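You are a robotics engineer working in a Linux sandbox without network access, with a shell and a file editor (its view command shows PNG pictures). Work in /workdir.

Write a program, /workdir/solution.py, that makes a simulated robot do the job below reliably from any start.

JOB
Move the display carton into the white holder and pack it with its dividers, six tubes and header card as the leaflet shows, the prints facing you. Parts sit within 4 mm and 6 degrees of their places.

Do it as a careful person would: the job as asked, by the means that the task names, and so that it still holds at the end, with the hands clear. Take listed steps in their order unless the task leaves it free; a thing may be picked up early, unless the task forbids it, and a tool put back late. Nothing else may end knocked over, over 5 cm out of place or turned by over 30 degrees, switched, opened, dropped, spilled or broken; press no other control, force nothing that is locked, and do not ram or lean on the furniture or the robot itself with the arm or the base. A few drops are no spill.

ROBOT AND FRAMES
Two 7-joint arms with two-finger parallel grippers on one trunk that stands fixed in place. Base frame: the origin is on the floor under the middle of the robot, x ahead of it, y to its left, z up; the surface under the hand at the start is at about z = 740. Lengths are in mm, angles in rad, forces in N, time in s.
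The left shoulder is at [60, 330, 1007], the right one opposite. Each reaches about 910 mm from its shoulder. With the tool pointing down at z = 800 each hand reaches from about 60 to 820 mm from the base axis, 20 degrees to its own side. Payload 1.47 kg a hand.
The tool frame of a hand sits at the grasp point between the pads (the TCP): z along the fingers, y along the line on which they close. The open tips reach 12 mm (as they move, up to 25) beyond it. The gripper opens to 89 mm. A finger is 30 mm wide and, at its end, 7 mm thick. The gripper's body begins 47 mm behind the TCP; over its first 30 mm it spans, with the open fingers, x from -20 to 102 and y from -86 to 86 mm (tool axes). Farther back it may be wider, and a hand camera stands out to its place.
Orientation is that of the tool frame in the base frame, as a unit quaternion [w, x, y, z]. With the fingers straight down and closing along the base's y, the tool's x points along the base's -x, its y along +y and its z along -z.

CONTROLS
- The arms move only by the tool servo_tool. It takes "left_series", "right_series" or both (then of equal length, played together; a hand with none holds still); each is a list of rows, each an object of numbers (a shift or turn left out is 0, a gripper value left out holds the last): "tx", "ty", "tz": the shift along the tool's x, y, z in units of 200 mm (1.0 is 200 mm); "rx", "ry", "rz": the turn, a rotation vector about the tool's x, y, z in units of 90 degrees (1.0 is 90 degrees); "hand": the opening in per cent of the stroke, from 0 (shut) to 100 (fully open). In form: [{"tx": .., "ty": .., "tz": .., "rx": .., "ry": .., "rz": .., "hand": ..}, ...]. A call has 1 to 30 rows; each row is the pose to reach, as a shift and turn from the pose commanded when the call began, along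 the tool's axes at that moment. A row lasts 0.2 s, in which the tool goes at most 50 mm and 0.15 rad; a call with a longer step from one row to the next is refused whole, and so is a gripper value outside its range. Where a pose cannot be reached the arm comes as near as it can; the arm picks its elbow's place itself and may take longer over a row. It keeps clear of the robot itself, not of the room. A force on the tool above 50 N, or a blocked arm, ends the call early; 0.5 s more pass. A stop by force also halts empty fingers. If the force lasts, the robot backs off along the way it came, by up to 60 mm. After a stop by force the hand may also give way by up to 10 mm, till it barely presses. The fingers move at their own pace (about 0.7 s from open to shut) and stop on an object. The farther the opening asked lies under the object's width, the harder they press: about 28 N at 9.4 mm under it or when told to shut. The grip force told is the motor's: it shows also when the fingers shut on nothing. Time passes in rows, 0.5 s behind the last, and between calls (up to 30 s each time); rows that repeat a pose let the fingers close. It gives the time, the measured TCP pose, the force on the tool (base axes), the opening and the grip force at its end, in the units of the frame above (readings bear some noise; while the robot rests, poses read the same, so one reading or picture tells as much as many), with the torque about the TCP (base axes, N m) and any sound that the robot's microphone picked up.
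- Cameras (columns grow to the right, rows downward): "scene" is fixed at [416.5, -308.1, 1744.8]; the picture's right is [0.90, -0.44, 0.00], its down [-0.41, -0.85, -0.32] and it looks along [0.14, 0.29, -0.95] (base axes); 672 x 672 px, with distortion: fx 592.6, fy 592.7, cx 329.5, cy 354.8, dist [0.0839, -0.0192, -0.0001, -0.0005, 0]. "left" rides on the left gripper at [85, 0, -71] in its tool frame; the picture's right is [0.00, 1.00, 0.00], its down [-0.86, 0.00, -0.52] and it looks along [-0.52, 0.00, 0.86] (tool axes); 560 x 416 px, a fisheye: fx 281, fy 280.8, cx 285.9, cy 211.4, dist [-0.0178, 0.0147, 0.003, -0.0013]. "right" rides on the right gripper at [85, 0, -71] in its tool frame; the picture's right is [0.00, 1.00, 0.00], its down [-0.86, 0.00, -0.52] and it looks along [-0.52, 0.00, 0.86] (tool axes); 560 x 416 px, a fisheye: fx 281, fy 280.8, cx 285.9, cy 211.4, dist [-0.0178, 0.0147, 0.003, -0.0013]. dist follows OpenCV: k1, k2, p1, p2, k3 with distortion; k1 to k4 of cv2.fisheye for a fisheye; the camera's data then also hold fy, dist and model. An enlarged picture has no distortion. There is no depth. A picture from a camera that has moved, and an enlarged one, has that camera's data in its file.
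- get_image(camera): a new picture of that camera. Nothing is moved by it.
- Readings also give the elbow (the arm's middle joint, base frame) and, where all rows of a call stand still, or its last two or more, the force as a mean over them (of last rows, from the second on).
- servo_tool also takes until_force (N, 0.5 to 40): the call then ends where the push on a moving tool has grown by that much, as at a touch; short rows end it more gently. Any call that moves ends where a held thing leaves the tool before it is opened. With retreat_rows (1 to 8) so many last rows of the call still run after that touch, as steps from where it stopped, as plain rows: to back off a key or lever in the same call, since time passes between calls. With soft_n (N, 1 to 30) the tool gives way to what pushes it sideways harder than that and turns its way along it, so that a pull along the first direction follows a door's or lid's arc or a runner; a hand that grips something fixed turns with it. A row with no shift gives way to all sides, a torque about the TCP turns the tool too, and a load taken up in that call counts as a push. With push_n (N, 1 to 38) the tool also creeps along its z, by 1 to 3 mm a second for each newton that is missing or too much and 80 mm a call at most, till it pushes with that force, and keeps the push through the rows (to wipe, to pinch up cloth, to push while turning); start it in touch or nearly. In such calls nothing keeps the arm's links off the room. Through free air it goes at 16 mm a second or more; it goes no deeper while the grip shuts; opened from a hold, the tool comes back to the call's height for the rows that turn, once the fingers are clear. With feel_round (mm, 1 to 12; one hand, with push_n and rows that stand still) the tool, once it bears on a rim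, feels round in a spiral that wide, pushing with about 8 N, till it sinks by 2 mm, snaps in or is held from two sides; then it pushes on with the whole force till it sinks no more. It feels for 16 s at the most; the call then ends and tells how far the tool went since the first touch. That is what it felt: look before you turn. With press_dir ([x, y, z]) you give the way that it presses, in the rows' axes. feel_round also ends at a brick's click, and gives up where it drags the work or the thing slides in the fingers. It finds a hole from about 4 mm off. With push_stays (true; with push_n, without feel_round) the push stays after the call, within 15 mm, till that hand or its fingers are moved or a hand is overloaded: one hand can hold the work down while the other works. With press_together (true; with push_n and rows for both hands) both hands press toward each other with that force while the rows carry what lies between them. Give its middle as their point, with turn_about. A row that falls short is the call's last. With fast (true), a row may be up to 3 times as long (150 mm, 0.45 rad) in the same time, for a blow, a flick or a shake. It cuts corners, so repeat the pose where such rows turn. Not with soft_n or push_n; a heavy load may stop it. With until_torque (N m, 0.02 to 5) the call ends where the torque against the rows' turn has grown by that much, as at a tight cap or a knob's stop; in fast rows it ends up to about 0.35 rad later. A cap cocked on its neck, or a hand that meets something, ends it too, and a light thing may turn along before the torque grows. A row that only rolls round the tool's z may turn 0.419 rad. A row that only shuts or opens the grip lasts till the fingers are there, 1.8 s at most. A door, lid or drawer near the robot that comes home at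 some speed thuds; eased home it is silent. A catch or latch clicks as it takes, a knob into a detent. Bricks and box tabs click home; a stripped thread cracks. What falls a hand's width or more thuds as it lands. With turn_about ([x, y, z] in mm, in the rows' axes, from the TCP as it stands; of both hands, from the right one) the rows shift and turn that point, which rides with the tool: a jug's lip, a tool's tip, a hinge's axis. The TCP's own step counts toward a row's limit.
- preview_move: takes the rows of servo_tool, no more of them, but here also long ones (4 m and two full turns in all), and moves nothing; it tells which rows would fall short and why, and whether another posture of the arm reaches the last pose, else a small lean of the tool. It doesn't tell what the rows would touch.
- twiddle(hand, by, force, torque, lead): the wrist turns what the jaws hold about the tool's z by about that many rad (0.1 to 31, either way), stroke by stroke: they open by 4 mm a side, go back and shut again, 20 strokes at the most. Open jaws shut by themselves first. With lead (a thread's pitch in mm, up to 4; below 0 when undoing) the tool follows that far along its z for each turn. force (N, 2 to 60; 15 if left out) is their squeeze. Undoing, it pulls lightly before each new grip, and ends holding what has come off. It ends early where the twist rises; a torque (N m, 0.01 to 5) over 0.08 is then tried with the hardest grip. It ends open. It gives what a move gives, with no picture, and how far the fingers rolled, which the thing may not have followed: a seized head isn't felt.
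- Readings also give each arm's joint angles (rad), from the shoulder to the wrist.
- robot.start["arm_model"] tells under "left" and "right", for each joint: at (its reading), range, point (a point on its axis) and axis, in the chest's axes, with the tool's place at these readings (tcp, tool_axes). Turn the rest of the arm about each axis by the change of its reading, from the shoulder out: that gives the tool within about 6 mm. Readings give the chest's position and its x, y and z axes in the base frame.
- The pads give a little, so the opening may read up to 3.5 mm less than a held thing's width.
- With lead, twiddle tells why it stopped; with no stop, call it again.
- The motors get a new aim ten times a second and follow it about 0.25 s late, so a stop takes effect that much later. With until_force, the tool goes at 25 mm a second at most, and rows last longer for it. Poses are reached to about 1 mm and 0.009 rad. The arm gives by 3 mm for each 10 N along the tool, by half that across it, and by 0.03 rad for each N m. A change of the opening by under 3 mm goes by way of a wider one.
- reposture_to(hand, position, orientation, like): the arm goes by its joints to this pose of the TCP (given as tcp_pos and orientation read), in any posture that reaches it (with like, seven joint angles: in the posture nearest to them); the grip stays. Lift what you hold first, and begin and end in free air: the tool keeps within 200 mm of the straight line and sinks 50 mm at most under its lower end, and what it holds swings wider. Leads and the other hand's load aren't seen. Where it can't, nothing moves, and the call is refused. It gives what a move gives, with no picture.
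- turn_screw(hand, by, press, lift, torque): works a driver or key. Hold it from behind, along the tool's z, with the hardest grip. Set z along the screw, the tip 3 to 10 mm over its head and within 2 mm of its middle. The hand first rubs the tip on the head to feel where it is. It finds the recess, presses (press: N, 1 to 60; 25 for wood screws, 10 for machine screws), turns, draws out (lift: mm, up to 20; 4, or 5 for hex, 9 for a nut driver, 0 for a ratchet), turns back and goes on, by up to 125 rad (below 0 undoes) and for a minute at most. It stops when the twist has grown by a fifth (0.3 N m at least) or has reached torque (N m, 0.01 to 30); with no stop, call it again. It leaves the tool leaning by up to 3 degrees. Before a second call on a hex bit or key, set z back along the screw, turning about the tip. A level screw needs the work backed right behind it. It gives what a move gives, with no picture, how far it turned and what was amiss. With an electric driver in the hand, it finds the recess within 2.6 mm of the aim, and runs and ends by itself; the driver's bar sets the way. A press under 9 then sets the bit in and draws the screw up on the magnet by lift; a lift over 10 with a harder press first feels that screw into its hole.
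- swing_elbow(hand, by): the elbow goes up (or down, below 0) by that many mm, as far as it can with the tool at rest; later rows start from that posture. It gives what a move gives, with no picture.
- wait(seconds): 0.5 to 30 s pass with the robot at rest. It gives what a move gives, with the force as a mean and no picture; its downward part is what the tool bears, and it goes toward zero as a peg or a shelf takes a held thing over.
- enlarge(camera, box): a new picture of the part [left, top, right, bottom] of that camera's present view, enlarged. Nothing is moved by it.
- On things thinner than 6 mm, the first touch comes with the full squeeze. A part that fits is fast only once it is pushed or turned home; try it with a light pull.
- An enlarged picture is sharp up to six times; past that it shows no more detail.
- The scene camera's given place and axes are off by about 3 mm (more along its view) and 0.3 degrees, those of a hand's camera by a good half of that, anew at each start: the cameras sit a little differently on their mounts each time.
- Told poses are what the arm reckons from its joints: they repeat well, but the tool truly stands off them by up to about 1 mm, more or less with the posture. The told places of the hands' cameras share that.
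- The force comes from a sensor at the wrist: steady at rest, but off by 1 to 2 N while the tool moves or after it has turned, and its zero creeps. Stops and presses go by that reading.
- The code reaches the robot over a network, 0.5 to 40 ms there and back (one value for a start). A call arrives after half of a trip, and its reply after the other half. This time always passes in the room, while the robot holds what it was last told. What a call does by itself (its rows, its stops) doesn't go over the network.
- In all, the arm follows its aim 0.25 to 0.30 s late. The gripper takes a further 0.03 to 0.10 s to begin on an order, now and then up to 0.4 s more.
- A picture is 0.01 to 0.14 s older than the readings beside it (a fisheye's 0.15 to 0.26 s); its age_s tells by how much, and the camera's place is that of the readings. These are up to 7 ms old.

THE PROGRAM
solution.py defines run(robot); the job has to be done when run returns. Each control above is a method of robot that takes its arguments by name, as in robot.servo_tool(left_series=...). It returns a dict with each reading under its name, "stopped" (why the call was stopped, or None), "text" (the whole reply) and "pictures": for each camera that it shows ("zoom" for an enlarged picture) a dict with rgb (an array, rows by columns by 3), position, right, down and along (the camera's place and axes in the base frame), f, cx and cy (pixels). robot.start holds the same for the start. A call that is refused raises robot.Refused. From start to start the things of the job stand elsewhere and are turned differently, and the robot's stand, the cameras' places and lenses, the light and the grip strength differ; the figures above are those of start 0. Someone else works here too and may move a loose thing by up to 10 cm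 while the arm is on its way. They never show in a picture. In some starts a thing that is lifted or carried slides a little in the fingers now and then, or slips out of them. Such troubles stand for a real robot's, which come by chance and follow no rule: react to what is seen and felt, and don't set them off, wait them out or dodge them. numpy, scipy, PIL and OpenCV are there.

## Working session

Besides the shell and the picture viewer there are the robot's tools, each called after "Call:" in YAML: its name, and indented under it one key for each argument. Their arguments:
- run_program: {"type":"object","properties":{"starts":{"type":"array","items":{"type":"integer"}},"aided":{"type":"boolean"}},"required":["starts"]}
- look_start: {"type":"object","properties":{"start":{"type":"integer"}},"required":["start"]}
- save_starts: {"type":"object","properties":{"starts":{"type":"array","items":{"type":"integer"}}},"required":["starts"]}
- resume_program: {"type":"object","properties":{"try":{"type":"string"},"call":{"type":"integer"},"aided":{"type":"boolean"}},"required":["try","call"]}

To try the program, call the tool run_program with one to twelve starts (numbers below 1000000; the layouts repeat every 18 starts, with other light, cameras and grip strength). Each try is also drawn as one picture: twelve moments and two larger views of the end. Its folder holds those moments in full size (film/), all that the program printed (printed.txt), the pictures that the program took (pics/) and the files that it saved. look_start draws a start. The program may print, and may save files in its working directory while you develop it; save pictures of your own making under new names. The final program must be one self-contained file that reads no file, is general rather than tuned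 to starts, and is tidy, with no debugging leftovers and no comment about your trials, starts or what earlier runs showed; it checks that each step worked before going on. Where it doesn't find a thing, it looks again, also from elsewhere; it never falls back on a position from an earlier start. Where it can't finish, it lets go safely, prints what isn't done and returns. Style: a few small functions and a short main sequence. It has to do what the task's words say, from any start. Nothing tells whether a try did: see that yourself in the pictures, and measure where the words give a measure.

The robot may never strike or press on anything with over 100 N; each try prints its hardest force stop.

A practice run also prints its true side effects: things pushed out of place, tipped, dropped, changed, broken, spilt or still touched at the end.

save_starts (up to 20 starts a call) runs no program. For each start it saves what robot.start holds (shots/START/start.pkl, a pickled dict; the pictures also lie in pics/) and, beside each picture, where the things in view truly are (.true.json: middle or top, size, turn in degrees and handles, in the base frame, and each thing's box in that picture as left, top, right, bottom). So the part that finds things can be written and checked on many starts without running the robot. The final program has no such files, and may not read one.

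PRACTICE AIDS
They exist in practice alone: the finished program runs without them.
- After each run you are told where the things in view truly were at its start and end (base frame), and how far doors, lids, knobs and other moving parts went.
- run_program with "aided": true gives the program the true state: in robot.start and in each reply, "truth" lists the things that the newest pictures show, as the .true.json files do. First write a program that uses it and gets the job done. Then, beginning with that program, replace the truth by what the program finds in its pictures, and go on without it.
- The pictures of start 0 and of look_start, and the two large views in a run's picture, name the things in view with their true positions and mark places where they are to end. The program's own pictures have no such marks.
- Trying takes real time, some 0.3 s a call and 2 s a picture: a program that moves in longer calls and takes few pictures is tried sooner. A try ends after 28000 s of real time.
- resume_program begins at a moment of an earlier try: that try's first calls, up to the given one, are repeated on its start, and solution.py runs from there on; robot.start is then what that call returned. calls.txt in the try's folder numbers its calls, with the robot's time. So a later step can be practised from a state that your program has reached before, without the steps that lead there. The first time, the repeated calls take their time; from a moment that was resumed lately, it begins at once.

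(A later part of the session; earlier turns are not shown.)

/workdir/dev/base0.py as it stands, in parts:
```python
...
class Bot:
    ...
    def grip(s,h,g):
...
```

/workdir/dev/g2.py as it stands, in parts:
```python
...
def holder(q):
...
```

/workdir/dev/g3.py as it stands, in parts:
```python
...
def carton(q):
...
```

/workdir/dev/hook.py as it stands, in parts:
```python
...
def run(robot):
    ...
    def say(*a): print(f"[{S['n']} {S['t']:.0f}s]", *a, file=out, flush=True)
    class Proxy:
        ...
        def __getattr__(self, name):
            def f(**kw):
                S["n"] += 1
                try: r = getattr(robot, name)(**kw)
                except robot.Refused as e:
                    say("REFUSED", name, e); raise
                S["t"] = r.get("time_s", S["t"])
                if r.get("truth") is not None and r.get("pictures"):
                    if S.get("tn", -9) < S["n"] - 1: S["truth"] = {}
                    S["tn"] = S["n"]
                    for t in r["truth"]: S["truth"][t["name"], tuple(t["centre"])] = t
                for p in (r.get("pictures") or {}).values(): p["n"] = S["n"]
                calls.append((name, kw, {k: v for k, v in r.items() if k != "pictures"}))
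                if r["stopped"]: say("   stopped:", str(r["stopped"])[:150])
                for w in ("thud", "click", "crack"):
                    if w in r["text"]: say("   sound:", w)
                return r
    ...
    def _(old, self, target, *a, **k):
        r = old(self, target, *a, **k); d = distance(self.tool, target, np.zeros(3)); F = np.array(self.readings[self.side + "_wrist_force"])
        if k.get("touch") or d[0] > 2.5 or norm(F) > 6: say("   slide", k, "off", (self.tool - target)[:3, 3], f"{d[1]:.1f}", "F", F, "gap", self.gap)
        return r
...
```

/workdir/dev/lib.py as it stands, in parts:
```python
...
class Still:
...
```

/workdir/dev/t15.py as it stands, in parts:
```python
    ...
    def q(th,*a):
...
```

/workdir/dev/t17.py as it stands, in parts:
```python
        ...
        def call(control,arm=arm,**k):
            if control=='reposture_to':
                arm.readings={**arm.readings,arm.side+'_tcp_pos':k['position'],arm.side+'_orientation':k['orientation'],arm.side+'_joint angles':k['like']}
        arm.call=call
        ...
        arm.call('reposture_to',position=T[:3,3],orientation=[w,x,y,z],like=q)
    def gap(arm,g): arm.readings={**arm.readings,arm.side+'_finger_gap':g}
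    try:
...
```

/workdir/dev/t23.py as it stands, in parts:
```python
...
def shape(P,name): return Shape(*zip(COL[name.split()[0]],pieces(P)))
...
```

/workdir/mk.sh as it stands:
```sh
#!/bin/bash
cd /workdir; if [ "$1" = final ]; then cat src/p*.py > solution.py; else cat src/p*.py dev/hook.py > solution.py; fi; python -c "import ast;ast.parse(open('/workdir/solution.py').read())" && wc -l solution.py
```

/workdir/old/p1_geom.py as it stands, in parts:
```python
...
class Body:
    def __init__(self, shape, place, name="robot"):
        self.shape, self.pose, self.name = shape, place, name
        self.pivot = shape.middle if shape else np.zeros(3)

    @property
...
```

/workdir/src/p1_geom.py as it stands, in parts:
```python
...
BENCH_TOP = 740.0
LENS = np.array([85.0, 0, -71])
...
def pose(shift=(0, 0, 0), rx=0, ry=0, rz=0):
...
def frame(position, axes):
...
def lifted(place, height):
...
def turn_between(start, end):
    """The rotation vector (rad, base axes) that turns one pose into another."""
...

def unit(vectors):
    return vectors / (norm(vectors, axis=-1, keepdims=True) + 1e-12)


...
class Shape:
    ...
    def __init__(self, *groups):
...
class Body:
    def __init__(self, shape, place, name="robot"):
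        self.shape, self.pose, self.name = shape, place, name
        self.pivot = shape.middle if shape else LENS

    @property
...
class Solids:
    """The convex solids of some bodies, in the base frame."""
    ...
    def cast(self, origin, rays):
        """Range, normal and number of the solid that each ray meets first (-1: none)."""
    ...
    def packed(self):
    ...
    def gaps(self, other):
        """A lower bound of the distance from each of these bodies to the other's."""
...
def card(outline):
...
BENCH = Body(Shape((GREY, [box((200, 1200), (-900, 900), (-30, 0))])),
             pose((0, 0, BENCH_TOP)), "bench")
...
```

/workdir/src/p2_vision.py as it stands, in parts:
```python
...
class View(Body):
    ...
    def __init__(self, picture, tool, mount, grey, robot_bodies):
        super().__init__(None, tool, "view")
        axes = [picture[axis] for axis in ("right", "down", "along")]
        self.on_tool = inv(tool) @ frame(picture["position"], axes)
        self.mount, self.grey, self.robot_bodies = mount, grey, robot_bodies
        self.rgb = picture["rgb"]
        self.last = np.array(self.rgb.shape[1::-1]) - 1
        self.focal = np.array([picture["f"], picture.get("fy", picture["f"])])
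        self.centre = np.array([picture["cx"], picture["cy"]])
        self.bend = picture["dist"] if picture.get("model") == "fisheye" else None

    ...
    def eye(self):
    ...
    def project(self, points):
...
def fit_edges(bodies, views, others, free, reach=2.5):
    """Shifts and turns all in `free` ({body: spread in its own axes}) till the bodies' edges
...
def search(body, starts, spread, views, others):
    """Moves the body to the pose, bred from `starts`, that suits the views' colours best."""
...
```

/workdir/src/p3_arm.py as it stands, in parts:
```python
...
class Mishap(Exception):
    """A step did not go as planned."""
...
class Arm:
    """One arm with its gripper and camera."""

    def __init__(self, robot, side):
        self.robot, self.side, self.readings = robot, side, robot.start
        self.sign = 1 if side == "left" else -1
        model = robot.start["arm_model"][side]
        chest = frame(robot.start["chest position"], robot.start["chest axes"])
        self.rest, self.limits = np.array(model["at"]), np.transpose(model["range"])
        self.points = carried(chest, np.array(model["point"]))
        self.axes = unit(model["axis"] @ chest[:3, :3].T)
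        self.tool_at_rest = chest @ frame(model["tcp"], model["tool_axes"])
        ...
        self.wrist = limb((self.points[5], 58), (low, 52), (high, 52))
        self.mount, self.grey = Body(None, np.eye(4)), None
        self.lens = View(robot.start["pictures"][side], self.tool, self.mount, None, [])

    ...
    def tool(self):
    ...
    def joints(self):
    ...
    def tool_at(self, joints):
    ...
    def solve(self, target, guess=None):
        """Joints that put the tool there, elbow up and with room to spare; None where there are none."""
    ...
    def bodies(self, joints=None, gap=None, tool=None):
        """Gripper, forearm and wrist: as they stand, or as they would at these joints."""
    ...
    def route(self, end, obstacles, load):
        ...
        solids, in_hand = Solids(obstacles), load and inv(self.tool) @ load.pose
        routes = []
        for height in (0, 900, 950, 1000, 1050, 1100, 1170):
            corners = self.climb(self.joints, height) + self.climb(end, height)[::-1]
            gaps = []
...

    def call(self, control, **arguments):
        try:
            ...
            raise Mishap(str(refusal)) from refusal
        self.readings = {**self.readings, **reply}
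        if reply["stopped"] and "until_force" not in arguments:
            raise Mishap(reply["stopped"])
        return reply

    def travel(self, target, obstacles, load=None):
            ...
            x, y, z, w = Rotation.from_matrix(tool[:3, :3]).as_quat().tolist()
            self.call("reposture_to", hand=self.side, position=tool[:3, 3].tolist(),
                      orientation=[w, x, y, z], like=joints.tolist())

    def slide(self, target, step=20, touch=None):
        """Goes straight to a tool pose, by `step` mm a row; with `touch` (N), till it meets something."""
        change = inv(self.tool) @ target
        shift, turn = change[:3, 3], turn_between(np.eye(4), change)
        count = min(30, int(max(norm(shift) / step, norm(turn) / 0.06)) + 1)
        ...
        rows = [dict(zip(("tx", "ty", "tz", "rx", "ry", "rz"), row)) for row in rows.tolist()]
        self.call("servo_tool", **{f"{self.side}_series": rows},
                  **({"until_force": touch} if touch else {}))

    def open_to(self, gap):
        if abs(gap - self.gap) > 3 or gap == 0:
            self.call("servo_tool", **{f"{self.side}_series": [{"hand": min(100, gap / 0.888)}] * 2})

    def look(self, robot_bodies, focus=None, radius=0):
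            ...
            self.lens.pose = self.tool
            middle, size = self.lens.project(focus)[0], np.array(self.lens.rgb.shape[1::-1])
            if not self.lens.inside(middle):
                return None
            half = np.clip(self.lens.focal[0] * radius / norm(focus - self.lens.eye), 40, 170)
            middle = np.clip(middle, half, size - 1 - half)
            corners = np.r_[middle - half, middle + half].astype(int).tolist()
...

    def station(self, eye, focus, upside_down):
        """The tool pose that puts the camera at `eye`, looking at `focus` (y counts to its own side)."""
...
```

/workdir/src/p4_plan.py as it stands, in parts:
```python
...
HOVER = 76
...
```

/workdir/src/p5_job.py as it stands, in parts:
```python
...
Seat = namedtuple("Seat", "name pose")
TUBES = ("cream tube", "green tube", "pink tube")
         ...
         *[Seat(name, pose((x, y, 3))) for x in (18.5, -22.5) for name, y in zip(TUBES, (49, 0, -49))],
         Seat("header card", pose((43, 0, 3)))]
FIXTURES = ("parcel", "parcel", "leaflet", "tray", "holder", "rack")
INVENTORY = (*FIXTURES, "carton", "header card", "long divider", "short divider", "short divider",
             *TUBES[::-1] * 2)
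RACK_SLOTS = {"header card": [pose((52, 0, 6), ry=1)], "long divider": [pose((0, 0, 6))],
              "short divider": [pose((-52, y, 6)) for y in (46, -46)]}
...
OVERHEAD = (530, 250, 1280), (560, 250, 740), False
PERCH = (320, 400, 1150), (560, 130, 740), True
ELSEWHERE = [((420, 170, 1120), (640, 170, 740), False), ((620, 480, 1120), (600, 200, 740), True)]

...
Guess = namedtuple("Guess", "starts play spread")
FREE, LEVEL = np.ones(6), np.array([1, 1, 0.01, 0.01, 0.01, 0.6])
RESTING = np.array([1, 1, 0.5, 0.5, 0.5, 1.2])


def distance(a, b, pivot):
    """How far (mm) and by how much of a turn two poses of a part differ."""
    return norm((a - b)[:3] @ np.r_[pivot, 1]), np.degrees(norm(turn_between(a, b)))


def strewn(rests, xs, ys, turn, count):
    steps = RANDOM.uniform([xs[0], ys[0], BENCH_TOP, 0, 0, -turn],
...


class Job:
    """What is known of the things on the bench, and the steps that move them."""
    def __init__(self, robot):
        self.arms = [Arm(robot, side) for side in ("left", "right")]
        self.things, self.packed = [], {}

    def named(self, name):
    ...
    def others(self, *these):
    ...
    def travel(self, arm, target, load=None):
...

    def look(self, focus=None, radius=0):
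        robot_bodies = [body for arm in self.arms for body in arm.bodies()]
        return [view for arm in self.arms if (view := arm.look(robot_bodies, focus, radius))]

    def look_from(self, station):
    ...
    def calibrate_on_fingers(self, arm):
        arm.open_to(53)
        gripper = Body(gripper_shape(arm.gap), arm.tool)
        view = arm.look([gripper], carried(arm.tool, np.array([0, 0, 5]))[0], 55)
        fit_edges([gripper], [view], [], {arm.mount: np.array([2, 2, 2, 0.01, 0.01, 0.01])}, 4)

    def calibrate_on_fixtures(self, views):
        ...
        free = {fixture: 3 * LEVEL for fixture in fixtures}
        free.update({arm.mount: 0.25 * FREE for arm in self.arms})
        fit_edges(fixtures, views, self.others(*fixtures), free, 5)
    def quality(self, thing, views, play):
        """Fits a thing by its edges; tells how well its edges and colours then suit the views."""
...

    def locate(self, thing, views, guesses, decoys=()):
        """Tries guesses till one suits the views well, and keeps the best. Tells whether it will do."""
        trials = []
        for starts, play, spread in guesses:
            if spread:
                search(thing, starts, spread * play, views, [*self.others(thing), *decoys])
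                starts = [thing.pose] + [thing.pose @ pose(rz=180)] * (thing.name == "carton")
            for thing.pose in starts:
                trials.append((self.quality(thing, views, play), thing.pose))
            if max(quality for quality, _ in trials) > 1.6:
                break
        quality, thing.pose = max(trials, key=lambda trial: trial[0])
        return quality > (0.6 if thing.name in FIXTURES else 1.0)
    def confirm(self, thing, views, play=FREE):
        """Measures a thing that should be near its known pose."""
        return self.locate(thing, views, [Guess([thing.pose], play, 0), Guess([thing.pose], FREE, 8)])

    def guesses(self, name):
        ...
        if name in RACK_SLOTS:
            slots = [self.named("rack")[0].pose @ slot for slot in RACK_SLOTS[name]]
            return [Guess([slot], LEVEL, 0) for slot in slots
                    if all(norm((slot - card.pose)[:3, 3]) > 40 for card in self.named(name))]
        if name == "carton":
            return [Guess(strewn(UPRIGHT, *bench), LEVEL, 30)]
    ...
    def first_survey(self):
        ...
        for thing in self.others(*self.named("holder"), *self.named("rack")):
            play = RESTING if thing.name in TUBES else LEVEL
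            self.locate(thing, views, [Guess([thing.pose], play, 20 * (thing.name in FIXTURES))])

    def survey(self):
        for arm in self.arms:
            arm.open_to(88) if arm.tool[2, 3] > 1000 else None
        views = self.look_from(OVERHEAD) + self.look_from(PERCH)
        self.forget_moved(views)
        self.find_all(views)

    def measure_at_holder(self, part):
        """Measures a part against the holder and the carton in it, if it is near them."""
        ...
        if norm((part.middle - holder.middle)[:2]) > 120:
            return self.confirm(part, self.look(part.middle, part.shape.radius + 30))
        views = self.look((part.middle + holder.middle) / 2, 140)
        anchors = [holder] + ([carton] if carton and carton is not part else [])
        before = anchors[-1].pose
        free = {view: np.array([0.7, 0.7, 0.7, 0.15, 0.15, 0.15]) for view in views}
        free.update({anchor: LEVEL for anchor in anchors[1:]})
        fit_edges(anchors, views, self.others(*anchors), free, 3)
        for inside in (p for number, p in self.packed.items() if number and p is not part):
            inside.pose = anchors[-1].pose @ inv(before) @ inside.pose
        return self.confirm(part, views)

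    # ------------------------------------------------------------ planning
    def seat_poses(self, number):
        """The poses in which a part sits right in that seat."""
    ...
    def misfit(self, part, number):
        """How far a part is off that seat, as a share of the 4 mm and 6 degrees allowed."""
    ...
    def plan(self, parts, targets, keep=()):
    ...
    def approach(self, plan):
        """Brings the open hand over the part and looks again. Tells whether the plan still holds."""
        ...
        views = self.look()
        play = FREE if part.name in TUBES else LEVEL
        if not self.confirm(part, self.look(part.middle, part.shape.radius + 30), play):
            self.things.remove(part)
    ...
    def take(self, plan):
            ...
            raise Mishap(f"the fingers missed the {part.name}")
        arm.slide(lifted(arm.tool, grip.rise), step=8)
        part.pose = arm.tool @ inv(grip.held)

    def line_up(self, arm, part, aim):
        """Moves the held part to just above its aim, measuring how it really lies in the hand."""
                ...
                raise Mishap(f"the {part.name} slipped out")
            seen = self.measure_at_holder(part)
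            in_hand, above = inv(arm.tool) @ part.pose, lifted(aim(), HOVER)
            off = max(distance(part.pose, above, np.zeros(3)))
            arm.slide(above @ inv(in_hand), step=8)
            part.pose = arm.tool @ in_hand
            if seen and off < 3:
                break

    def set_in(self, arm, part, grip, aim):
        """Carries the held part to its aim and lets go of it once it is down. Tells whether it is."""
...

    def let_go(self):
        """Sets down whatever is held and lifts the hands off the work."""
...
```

```bash
cd /workdir; cp -r src old/src_b; python - <<'EOF'
def edit(path, *pairs):
    s=open(path).read()
    for a,b in pairs:
        assert s.count(a)==1,(path,a,s.count(a))
        s=s.replace(a,b)
    open(path,'w').write(s)
edit('src/p1_geom.py',
('''        self.pivot = shape.middle if shape else LENS
''','''        self.pivot = shape.middle if shape else np.zeros(3)
'''),
('''def unit(vectors):''','''def distance(a, b, pivot=(0, 0, 0)):
    """How far (mm) and by how much of a turn two poses differ."""
    return norm((a - b)[:3] @ np.r_[pivot, 1]), np.degrees(norm(turn_between(a, b)))


def unit(vectors):'''))
edit('src/p2_vision.py',
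('''        self.on_tool = inv(tool) @ frame(picture["position"], axes)
''','''        self.on_tool = frame(LENS, axes @ tool[:3, :3])
'''))
edit('src/p3_arm.py',
('''    def __init__(self, robot, side):
        self.robot, self.side, self.readings = robot, side, robot.start
''','''    def __init__(self, robot, side, readings):
        self.robot, self.side, self.readings = robot, side, readings
'''),
('''        self.mount, self.grey = Body(None, np.eye(4)), None
''','''        self.mount, self.grey, self.commanded = Body(None, np.eye(4)), None, self.tool
'''),
('''        self.readings = {**self.readings, **reply}
        if reply["stopped"] and "until_force" not in arguments:
            raise Mishap(reply["stopped"])
        return reply
''','''        self.readings.update(reply)
        return reply

    def drive(self, target, control, **arguments):
        """A call that moves the tool. Only a touch that was asked for may stop it."""
        stopped = self.call(control, **arguments)["stopped"]
        self.commanded = self.tool if stopped or distance(self.tool, target)[0] > 8 else target
        if stopped and "until_force" not in arguments:
            raise Mishap(stopped)
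'''),
('''            self.call("reposture_to", hand=self.side, position=tool[:3, 3].tolist(),
                      orientation=[w, x, y, z], like=joints.tolist())
''','''            self.drive(tool, "reposture_to", hand=self.side, position=tool[:3, 3].tolist(),
                       orientation=[w, x, y, z], like=joints.tolist())
'''),
('''        change = inv(self.tool) @ target
''','''        change = inv(self.commanded) @ target
'''),
('''        self.call("servo_tool", **{f"{self.side}_series": rows},
                  **({"until_force": touch} if touch else {}))
''','''        self.drive(target, "servo_tool", **{f"{self.side}_series": rows},
                   **({"until_force": touch} if touch else {}))
'''),
('''            self.call("servo_tool", **{f"{self.side}_series": [{"hand": min(100, gap / 0.888)}] * 2})
''','''            rows = [{"hand": min(100, gap / 0.888)}] * 2
            self.drive(self.commanded, "servo_tool", **{f"{self.side}_series": rows})
'''),
('''        routes = []
        for height in (0, 900, 950, 1000, 1050, 1100, 1170):
''','''        lowest = min(solid[:, 2].min() for solid in Solids([load or self.bodies()[0]]).corners)
        routes, over_tubes = [], BENCH_TOP + 140 + self.tool[2, 3] - lowest
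        near = distance(self.tool, self.tool_at(end))[0] < 60
        for height in [0] * int(near) + list(np.arange(over_tubes, 1200, 50)):
'''),
('''            middle, size = self.lens.project(focus)[0], np.array(self.lens.rgb.shape[1::-1])
''','''            middle = self.lens.project(focus)[0]
'''),
('''np.clip(middle, half, size - 1 - half)''','''np.clip(middle, half, self.lens.last - half)'''))
edit('src/p5_job.py',
('''def distance(a, b, pivot):
    """How far (mm) and by how much of a turn two poses of a part differ."""
    return norm((a - b)[:3] @ np.r_[pivot, 1]), np.degrees(norm(turn_between(a, b)))


''',''),
('Seat("header card", pose((43, 0, 3)))','Seat("header card", pose((42.2, 0, 3)))'),
('''ELSEWHERE = [((420, 170, 1120), (640, 170, 740), False), ((620, 480, 1120), (600, 200, 740), True)]''',
 '''ELSEWHERE = [((620, 480, 1120), (600, 200, 740), True), ((700, 170, 1130), (600, 110, 740), True)]'''),
('''RESTING = np.array([1, 1, 0.5, 0.5, 0.5, 1.2])
''','''RESTING = np.array([1, 1, 0.5, 0.5, 0.5, 1.2])
VIEW_PLAY = np.array([1.2, 1.2, 1.2, 0.15, 0.15, 0.15])
'''),
('''        self.arms = [Arm(robot, side) for side in ("left", "right")]
''','''        readings = dict(robot.start)
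        self.arms = [Arm(robot, side, readings) for side in ("left", "right")]
'''),
('''    def look(self, focus=None, radius=0):
''','''    def look(self, focus=None, radius=0):
        self.arms[0].call("wait", seconds=0.5)
'''),
('''        arm.open_to(53)
''','''        arm.open_to(53)
        arm.call("wait", seconds=0.5)
'''),
('''{arm.mount: 0.25 * FREE for arm in self.arms}''','''{arm.mount: np.repeat([0.05, 0.2], 3) for arm in self.arms}'''),
('''    def locate(self, thing, views, guesses, decoys=()):
        """Tries guesses till one suits the views well, and keeps the best. Tells whether it will do."""
        trials = []
        for starts, play, spread in guesses:
            if spread:
                search(thing, starts, spread * play, views, [*self.others(thing), *decoys])
                starts = [thing.pose] + [thing.pose @ pose(rz=180)] * (thing.name == "carton")
            for thing.pose in starts:
                trials.append((self.quality(thing, views, play), thing.pose))
            if max(quality for quality, _ in trials) > 1.6:
                break
''','''    def stood_up(self, thing):
        """The nearest pose in which a thing stands squarely on what is under it."""
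        supports = [BENCH] + [body for body in self.others(thing) if body.name in SUPPORTS]
        depth = Solids(supports).cast(thing.middle, np.array([[0, 0, -1.0]]))[0][0]
        heading = np.degrees(np.arctan2(thing.pose[1, 0], thing.pose[0, 0]))
        return pose(thing.middle - (0, 0, min(depth, 100)), rz=heading)

    def locate(self, thing, views, guesses, decoys=()):
        """Tries guesses till one suits the views well, and keeps the best. Tells whether it will do."""
        trials = []
        for rank, (starts, play, spread) in enumerate(guesses):
            if spread:
                search(thing, starts, spread * play, views, [*self.others(thing), *decoys])
                starts = [thing.pose] + [thing.pose @ pose(rz=180)] * (thing.name == "carton")
            if play is RESTING:
                starts, play = ([self.stood_up(thing)], LEVEL) if upright(thing) else (starts, FREE)
            for thing.pose in starts:
                trials.append((self.quality(thing, views, play) - 0.1 * rank, thing.pose))
            if max(quality for quality, _ in trials) > 1.25:
                break
'''),
('''        return self.locate(thing, views, [Guess([thing.pose], play, 0), Guess([thing.pose], FREE, 8)])
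''','''        return self.locate(thing, views, [Guess([thing.pose], play, 0), Guess([thing.pose], play, 10),
                                          Guess([thing.pose], FREE, 10)])
'''),
('''            slots = [self.named("rack")[0].pose @ slot for slot in RACK_SLOTS[name]]
            return [Guess([slot], LEVEL, 0) for slot in slots
                    if all(norm((slot - card.pose)[:3, 3]) > 40 for card in self.named(name))]
''','''            slots = [self.named("rack")[0].pose @ slot for slot in RACK_SLOTS[name]]
            return [Guess([slot for slot in slots if all(
                distance(slot, card.pose)[0] > 40 for card in self.named(name))], LEVEL, 0)]
'''),
('''INVENTORY = (''','''SUPPORTS = ("holder", "tray", "carton")
INVENTORY = ('''),
('''def strewn(''','''def upright(thing):
    return thing.pose[2, 2] > 0.96


def strewn('''),
('''            play = RESTING if thing.name in TUBES else LEVEL
            self.locate(''','''            play = RESTING if thing.name in TUBES else LEVEL
            self.locate('''),
('''            arm.open_to(88) if arm.tool[2, 3] > 1000 else None
        views = self.look_from(OVERHEAD) + self.look_from(PERCH)
''','''            self.travel(arm, arm.station(*OVERHEAD))
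            arm.open_to(88)
        views = self.look() + self.look_from(PERCH)
'''),
('''    def survey(self):
        for arm in self.arms:''','''    def survey(self):
        for arm in sorted(self.arms, key=lambda arm: arm.tool[2, 3]):'''),
('''    def measure_at_holder(self, part):''','''    def measure_at_holder(self, part, play):'''),
('''            return self.confirm(part, self.look(part.middle, part.shape.radius + 30))
        views = self.look((part.middle + holder.middle) / 2, 140)
        anchors = [holder] + ([carton] if carton and carton is not part else [])
        before = anchors[-1].pose
        free = {view: np.array([0.7, 0.7, 0.7, 0.15, 0.15, 0.15]) for view in views}
        free.update({anchor: LEVEL for anchor in anchors[1:]})
        fit_edges(anchors, views, self.others(*anchors), free, 3)
        for inside in (p for number, p in self.packed.items() if number and p is not part):
            inside.pose = anchors[-1].pose @ inv(before) @ inside.pose
        return self.confirm(part, views)
''','''            return self.confirm(part, self.look(part.middle, part.shape.radius + 30), play)
        views = self.look((part.middle + holder.middle) / 2, 140)
        for view in views:
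            fit_edges([holder], [view], self.others(holder), {view: VIEW_PLAY}, 6)
        if carton and carton is not part:
            before = carton.pose
            fit_edges([carton, holder], views, self.others(carton, holder),
                      {carton: LEVEL, **{view: VIEW_PLAY / 2 for view in views}})
            for inside in set(self.packed.values()) - {carton, part}:
                inside.pose = carton.pose @ inv(before) @ inside.pose
        return self.confirm(part, views, play)
'''),
('''        play = FREE if part.name in TUBES else LEVEL
''','''        play = LEVEL if upright(part) else FREE
'''),
('''        arm.slide(lifted(arm.tool, grip.rise), step=8)
        part.pose''','''        arm.slide(lifted(tool, grip.rise), step=8)
        part.pose'''),
('''    def line_up(self, arm, part, aim):''','''    def line_up(self, arm, part, aim, hover):'''),
('''            seen = self.measure_at_holder(part)
            in_hand, above = inv(arm.tool) @ part.pose, lifted(aim(), HOVER)
            off = max(distance(part.pose, above, np.zeros(3)))
''','''            seen = self.measure_at_holder(part, FREE)
            in_hand, above = inv(arm.tool) @ part.pose, lifted(aim(), hover)
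            off = max(distance(part.pose, above))
'''),
('''            if seen and off < 3:
                break
''','''            if seen and off < 5:
                return in_hand
        raise Mishap(f"the {part.name} is not steady in the hand")
'''))
s=open('src/p5_job.py').read()
a=s.index('    def set_in('); b=s.index('    def let_go')
s=s[:a]+'''    def set_in(self, arm, part, grip, aim, hover):
        """Carries the held part to its aim and lets go of it once it is down. Tells whether it is."""
        in_hand = inv(arm.tool) @ part.pose
        self.travel(arm, lifted(aim(), hover) @ inv(in_hand), part)
        for aside in (0, 1.5, -1.5, 3, -3):
            part.pose = arm.tool @ in_hand
            in_hand = self.line_up(arm, part, lambda: aim() @ pose((0, aside, 0)), hover)
            above = arm.commanded
            arm.slide(lifted(above, -hover - 1), step=2.5, touch=5 if part.name in TUBES else 8)
            down = arm.holds and (arm.tool @ in_hand - aim())[2, 3] < 5
            if down:
                arm.open_to(grip.opening)
            arm.slide(lifted(above, max(0, grip.rise - hover)), step=8)
            part.pose = aim() if down else arm.tool @ in_hand
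            if down:
                return True
        return False

    def move(self, plan, number):
        """Carries out a plan; `number` is the seat that it is to fill, if any."""
        if not self.approach(plan):
            return
        arm, part, origin = plan.arm, plan.part, plan.part.pose

        def aim():
            places = [plan.target] if number is None else self.seat_poses(number)
            return min(places, key=lambda place: norm(place - plan.target))

        self.take(plan)
        if not self.set_in(arm, part, plan.grip, aim, HOVER):
            self.set_in(arm, part, plan.grip, lambda: origin, plan.grip.rise)
        if not self.measure_at_holder(part, LEVEL if upright(part) else FREE):
            self.things.remove(part)
            self.survey()
        elif number is not None and self.misfit(part, number) < 0.8:
            self.packed[number] = part

'''+s[b:]
open('src/p5_job.py','w').write(s)
edit('dev/hook.py',
('''d = distance(self.tool, target, np.zeros(3)); F = np.array(self.readings[self.side + "_wrist_force"])
        if k.get("touch") or d[0] > 2.5 or norm(F) > 6:''','''d = distance(self.tool, target); F = np.array(self.readings[self.side + "_wrist_force"])
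        if d[0] > 3.5 or norm(F) > 6:'''),
('''if r["stopped"]: say("   stopped:", str(r["stopped"])[:150])''','''if r["stopped"] and "as much as was asked" not in r["stopped"]: say("   stopped:", str(r["stopped"])[:150])'''))
s=open('dev/t17.py').read()
s=s.replace("arm.readings={**arm.readings,arm.side+'_tcp_pos':k['position'],arm.side+'_orientation':k['orientation'],arm.side+'_joint angles':k['like']}","arm.readings.update({arm.side+'_tcp_pos':k['position'],arm.side+'_orientation':k['orientation'],arm.side+'_joint angles':k['like']})\n            return {'stopped':None}")
s=s.replace("arm.readings={**arm.readings,arm.side+'_finger_gap':g}","arm.readings.update({arm.side+'_finger_gap':g})")
open('dev/t17.py','w').write(s)
EOF
cd dev; python - <<'EOF'
exec(open('/workdir/dev/lib.py').read())
job=Job(Still(0))
for st in ELSEWHERE:
  print(st,[None if (q:=a.solve(T:=a.station(*st))) is None else (q.round(1).tolist(),T[:3,3].round().tolist()) for a in job.arms])
  Q=[a.solve(a.station(*st)) for a in job.arms]; print('  gap',Solids(job.arms[0].bodies(Q[0],88)).gaps(Solids(job.arms[1].bodies(Q[1],88))).min())
EOF
export OMP_NUM_THREADS=1 OPENBLAS_NUM_THREADS=1; (timeout 560 python t15.py "range(36,45)" > o0.txt 2>&1 &  timeout 560 python t15.py "range(45,54)" > o1.txt 2>&1; wait); cat o0.txt o1.txt
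```

```text
((620, 480, 1120), (600, 200, 740), True) [([-0.1, 0.3, 0.0, 1.4, 0.1, 1.4, 1.4], [614.0, 339.0, 1057.0]), ([-0.2, 0.3, 0.0, 1.4, 0.1, 1.5, 1.3], [614.0, -439.0, 1057.0])]
  gap 572.0476152353184
((700, 170, 1130), (600, 110, 740), True) [([0.5, 0.4, 0.0, 1.3, -0.2, 1.3, 1.1], [645.0, 87.0, 1040.0]), ([0.3, 0.3, 0.0, 1.5, -0.2, 1.2, 0.9], [645.0, -187.0, 1040.0])]
  gap 78.45435658928113
36 43 par1.76(924,280,-2) par1.23(924,-575,2) lea1.56(921,-173,-3) tra1.9(625,-420,0) hol1.42(607,-149,-0) rac1.11(700,121,-0) car1.7[1,-0,0] hea1.77[0,0,-0] lon1.47[0,0,0] sho1.55[1,0,0] sho1.55[1,-0,0] pin1.44[0,1,0] gre1.53[0,-2,0] cre1.46[1,-0,0] pin1.63[1,0,-1] gre1.49[1,-1,0] cre1.57[0,2,0]
37 37 par1.78(924,327,-2) par1.17(920,-521,1) lea1.49(929,-136,-0) tra1.92(623,-370,-0) hol1.41(606,-100,-0) rac1.09(700,170,-0) car1.65[1,-0,0] hea1.81[1,-0,0] lon1.48[1,-0,0] sho1.6[1,1,0] sho1.56[1,-0,0] pin1.6[2,-1,0] gre1.53[2,2,0] cre1.44[1,-0,0] pin1.45[1,0,0] gre1.62[2,-0,-1] cre1.63[1,1,0]
38 38 par1.75(926,281,-2) par1.2(926,-579,2) lea1.57(921,-125,2) tra1.77(625,-420,0) hol1.36(607,-149,0) rac1.01(702,121,-0) car1.61[1,-0,0] hea1.69[1,-0,0] lon1.39[1,-0,0] sho1.42[1,0,0] sho1.51[1,1,0] pin1.46[1,3,0] gre1.44[1,2,0] cre1.25[0,2,0] pin1.5[1,1,0] gre1.38[1,1,0] cre1.57[1,1,0]
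39 39 par1.78(924,328,-2) par1.27(924,-530,2) lea1.59(924,-74,-1) tra1.94(625,-371,-0) hol1.39(606,-100,0) rac1.0(700,169,-0) car1.66[1,-0,0] hea1.71[1,0,0] lon1.48[1,-0,0] sho1.54[1,0,0] sho1.56[1,0,0] pin1.54[1,2,0] gre1.42[1,1,0] cre1.49[1,1,0] pin1.38[1,2,0] gre1.52[0,1,0] cre1.3[1,-0,0]
40 37 par1.81(924,379,-2) par1.14(920,-480,5) lea1.73(946,-77,-1) tra1.85(625,-321,0) hol1.57(607,-50,-0) rac1.11(700,220,-0) car1.6[1,0,0] hea1.8[1,0,0] lon1.48[1,1,0] sho1.53[1,0,0] sho1.53[1,0,0] pin1.65[2,1,-0] gre1.57[1,-0,0] cre1.6[2,-1,0] pin1.5[1,1,0] gre1.57[2,1,0] cre1.58[1,-0,0]
41 43 par1.22(924,-381,2) par1.73(924,478,-2) lea1.48(912,34,-1) tra1.82(625,-221,0) hol1.48(607,50,0) !rac0.46(707,-656,-24) !rac0.48(676,-654,-20) rac1.07(700,320,-0) car1.66[1,0,0] hea1.7[1,-0,-0] lon1.45[2,1,0] sho1.56[1,0,0] sho1.5[1,1,0] pin1.56[1,0,0] gre1.57[2,2,0] cre1.54[1,-1,0] pin1.32[1,2,0] gre1.49[1,1,0] cre1.48[2,2,0]
42 44 par1.12(912,-421,3) par1.66(922,424,-2) lea1.61(901,-35,2) tra1.85(623,-271,0) hol1.37(605,-0,-0) rac0.98(698,269,-0) car1.54[1,0,1] hea1.63[1,0,-0] lon1.39[2,1,0] sho1.48[1,1,0] sho1.46[1,0,0] pin1.48[2,0,-0] gre1.34[2,-1,0] cre1.4[2,3,0] pin1.3[2,1,0] gre1.46[3,-4,0] cre1.32[2,1,0]
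43 47 par1.78(927,380,-2) par1.14(919,-476,5) lea1.68(936,-71,5) tra1.76(625,-320,-0) hol1.51(607,-49,-0) rac1.08(701,220,-0) car1.67[0,-0,0] hea1.82[1,-0,0] lon1.56[1,-0,0] sho1.64[1,0,0] sho1.59[1,0,0] pin1.47[0,0,0] gre1.52[2,-1,-2] cre1.6[1,-0,0] pin1.46[0,0,0] gre1.41[1,1,-0] cre1.61[0,0,-0]
44 45 par1.79(926,281,-2) par1.26(927,-579,2) lea1.57(919,-155,5) tra1.75(625,-420,0) hol1.45(607,-149,0) rac1.04(701,122,0) car1.64[1,-0,1] hea1.8[1,0,-0] lon1.41[1,-0,0] sho1.46[2,-1,0] sho1.49[1,1,0] pin1.39[2,-0,0] gre1.36[1,-3,0] cre1.63[1,4,0] pin1.4[1,4,0] gre1.54[1,-0,0] cre1.57[1,2,0]
45 44 par1.2(924,-422,2) par1.62(924,431,-2) lea1.62(909,-21,0) tra1.91(625,-270,-0) hol1.51(606,1,0) rac0.95(699,271,-0) car1.66[1,-0,0] hea1.7[1,0,0] lon1.5[1,1,1] sho1.58[1,-0,1] sho1.59[1,0,1] pin1.47[1,-0,0] gre1.58[0,1,0] cre1.63[1,4,0] pin1.44[1,0,0] gre1.46[0,-2,0] cre1.58[1,0,0]
46 39 par1.73(928,380,-2) par1.25(925,-479,2) lea1.64(915,-42,-9) tra1.9(625,-321,-0) hol1.41(608,-50,-0) rac1.04(702,220,-0) car1.59[1,-0,0] hea1.76[2,0,0] lon1.53[2,0,0] sho1.55[2,0,0] sho1.49[2,0,0] pin1.39[1,0,0] gre1.51[0,1,0] cre1.59[1,1,0] pin1.4[1,5,0] gre1.28[1,0,0] cre1.59[2,1,-1]
47 38 par1.77(923,329,-2) par1.3(923,-528,3) lea1.68(896,-63,0) tra1.91(624,-370,-0) hol1.54(606,-99,0) rac1.08(699,171,-0) car1.68[2,-0,1] hea1.8[1,0,-0] lon1.52[1,0,0] sho1.55[1,1,0] sho1.51[1,-0,0] pin1.59[1,0,-1] gre1.59[1,-0,0] cre1.53[1,1,0] pin1.49[2,0,0] gre1.36[1,2,0] cre1.5[1,-1,0]
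48 39 par1.68(926,280,-2) par1.28(925,-580,2) lea1.59(914,-148,-2) tra1.89(624,-419,-0) hol1.2(607,-149,-0) rac1.07(701,120,-0) car1.65[0,-0,0] hea1.78[1,-0,-0] lon1.48[1,0,0] sho1.52[2,1,0] sho1.51[1,-0,0] pin1.53[1,-1,0] gre1.4[1,-2,0] cre1.6[1,0,0] pin1.37[1,0,0] gre1.48[0,2,0] cre1.66[1,0,0]
49 36 par1.82(925,280,-2) par1.13(920,-578,6) lea1.47(902,-150,-7) tra1.82(626,-419,-0) hol1.3(607,-149,-0) rac1.03(702,121,-0) car1.59[1,0,0] hea1.73[1,-0,0] lon1.42[1,0,0] sho1.49[1,0,0] sho1.5[1,1,0] pin1.39[1,-1,0] gre1.5[1,-2,0] cre1.45[1,3,0] pin1.42[1,2,0] gre1.46[1,1,0] cre1.39[0,1,0]
50 39 par1.18(973,-429,2) par1.81(977,431,-2) lea1.51(997,-3,2) tra1.6(675,-271,-0) hol1.39(658,1,-0) rac0.82(753,271,0) car1.59[1,0,0] hea1.77[3,0,0] lon1.55[3,1,0] sho1.67[3,1,0] sho1.57[2,-0,0] pin1.48[2,-1,0] gre1.55[2,0,1] cre1.09[12,1,0] pin1.36[0,-1,0] gre1.37[1,-1,0] cre1.36[2,13,0]
51 45 par1.75(976,429,-2) par1.32(973,-429,3) lea1.56(935,-24,-3) tra1.81(675,-271,-0) hol1.36(657,-0,-0) rac0.92(750,270,0) car1.61[1,-0,1] hea1.81[1,0,0] lon1.52[2,1,0] sho1.66[1,1,0] sho1.57[1,-0,0] pin1.5[1,0,-1] gre1.55[1,1,0] cre1.71[2,-1,-1] pin1.39[1,-1,0] gre1.48[2,1,-0] cre1.61[1,-1,0]
52 47 par1.75(926,331,-2) par1.26(926,-529,3) lea1.58(918,-67,6) tra1.87(626,-370,-0) hol1.53(608,-99,0) rac1.04(702,171,0) car1.55[2,180,0] hea1.81[2,-0,0] lon1.54[2,-0,0] sho1.64[1,0,0] sho1.56[2,0,0] pin1.49[1,-1,0] gre1.32[2,-1,0] cre1.68[1,-2,0] pin1.43[1,-0,0] gre1.58[1,-0,0] cre1.6[1,0,0]
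53 45 par1.72(932,330,-2) par1.22(922,-528,2) lea1.6(949,-80,-2) tra1.79(625,-370,-0) hol1.49(608,-99,-0) rac1.08(703,171,-0) car1.63[3,-1,0] hea1.77[3,-0,0] lon1.49[3,-1,1] sho1.48[3,-1,1] sho1.48[3,1,1] pin1.35[1,1,0] gre1.54[3,1,0] cre1.42[2,-8,0] pin1.34[1,3,0] gre1.35[1,3,0] cre1.5[0,-0,0]
```

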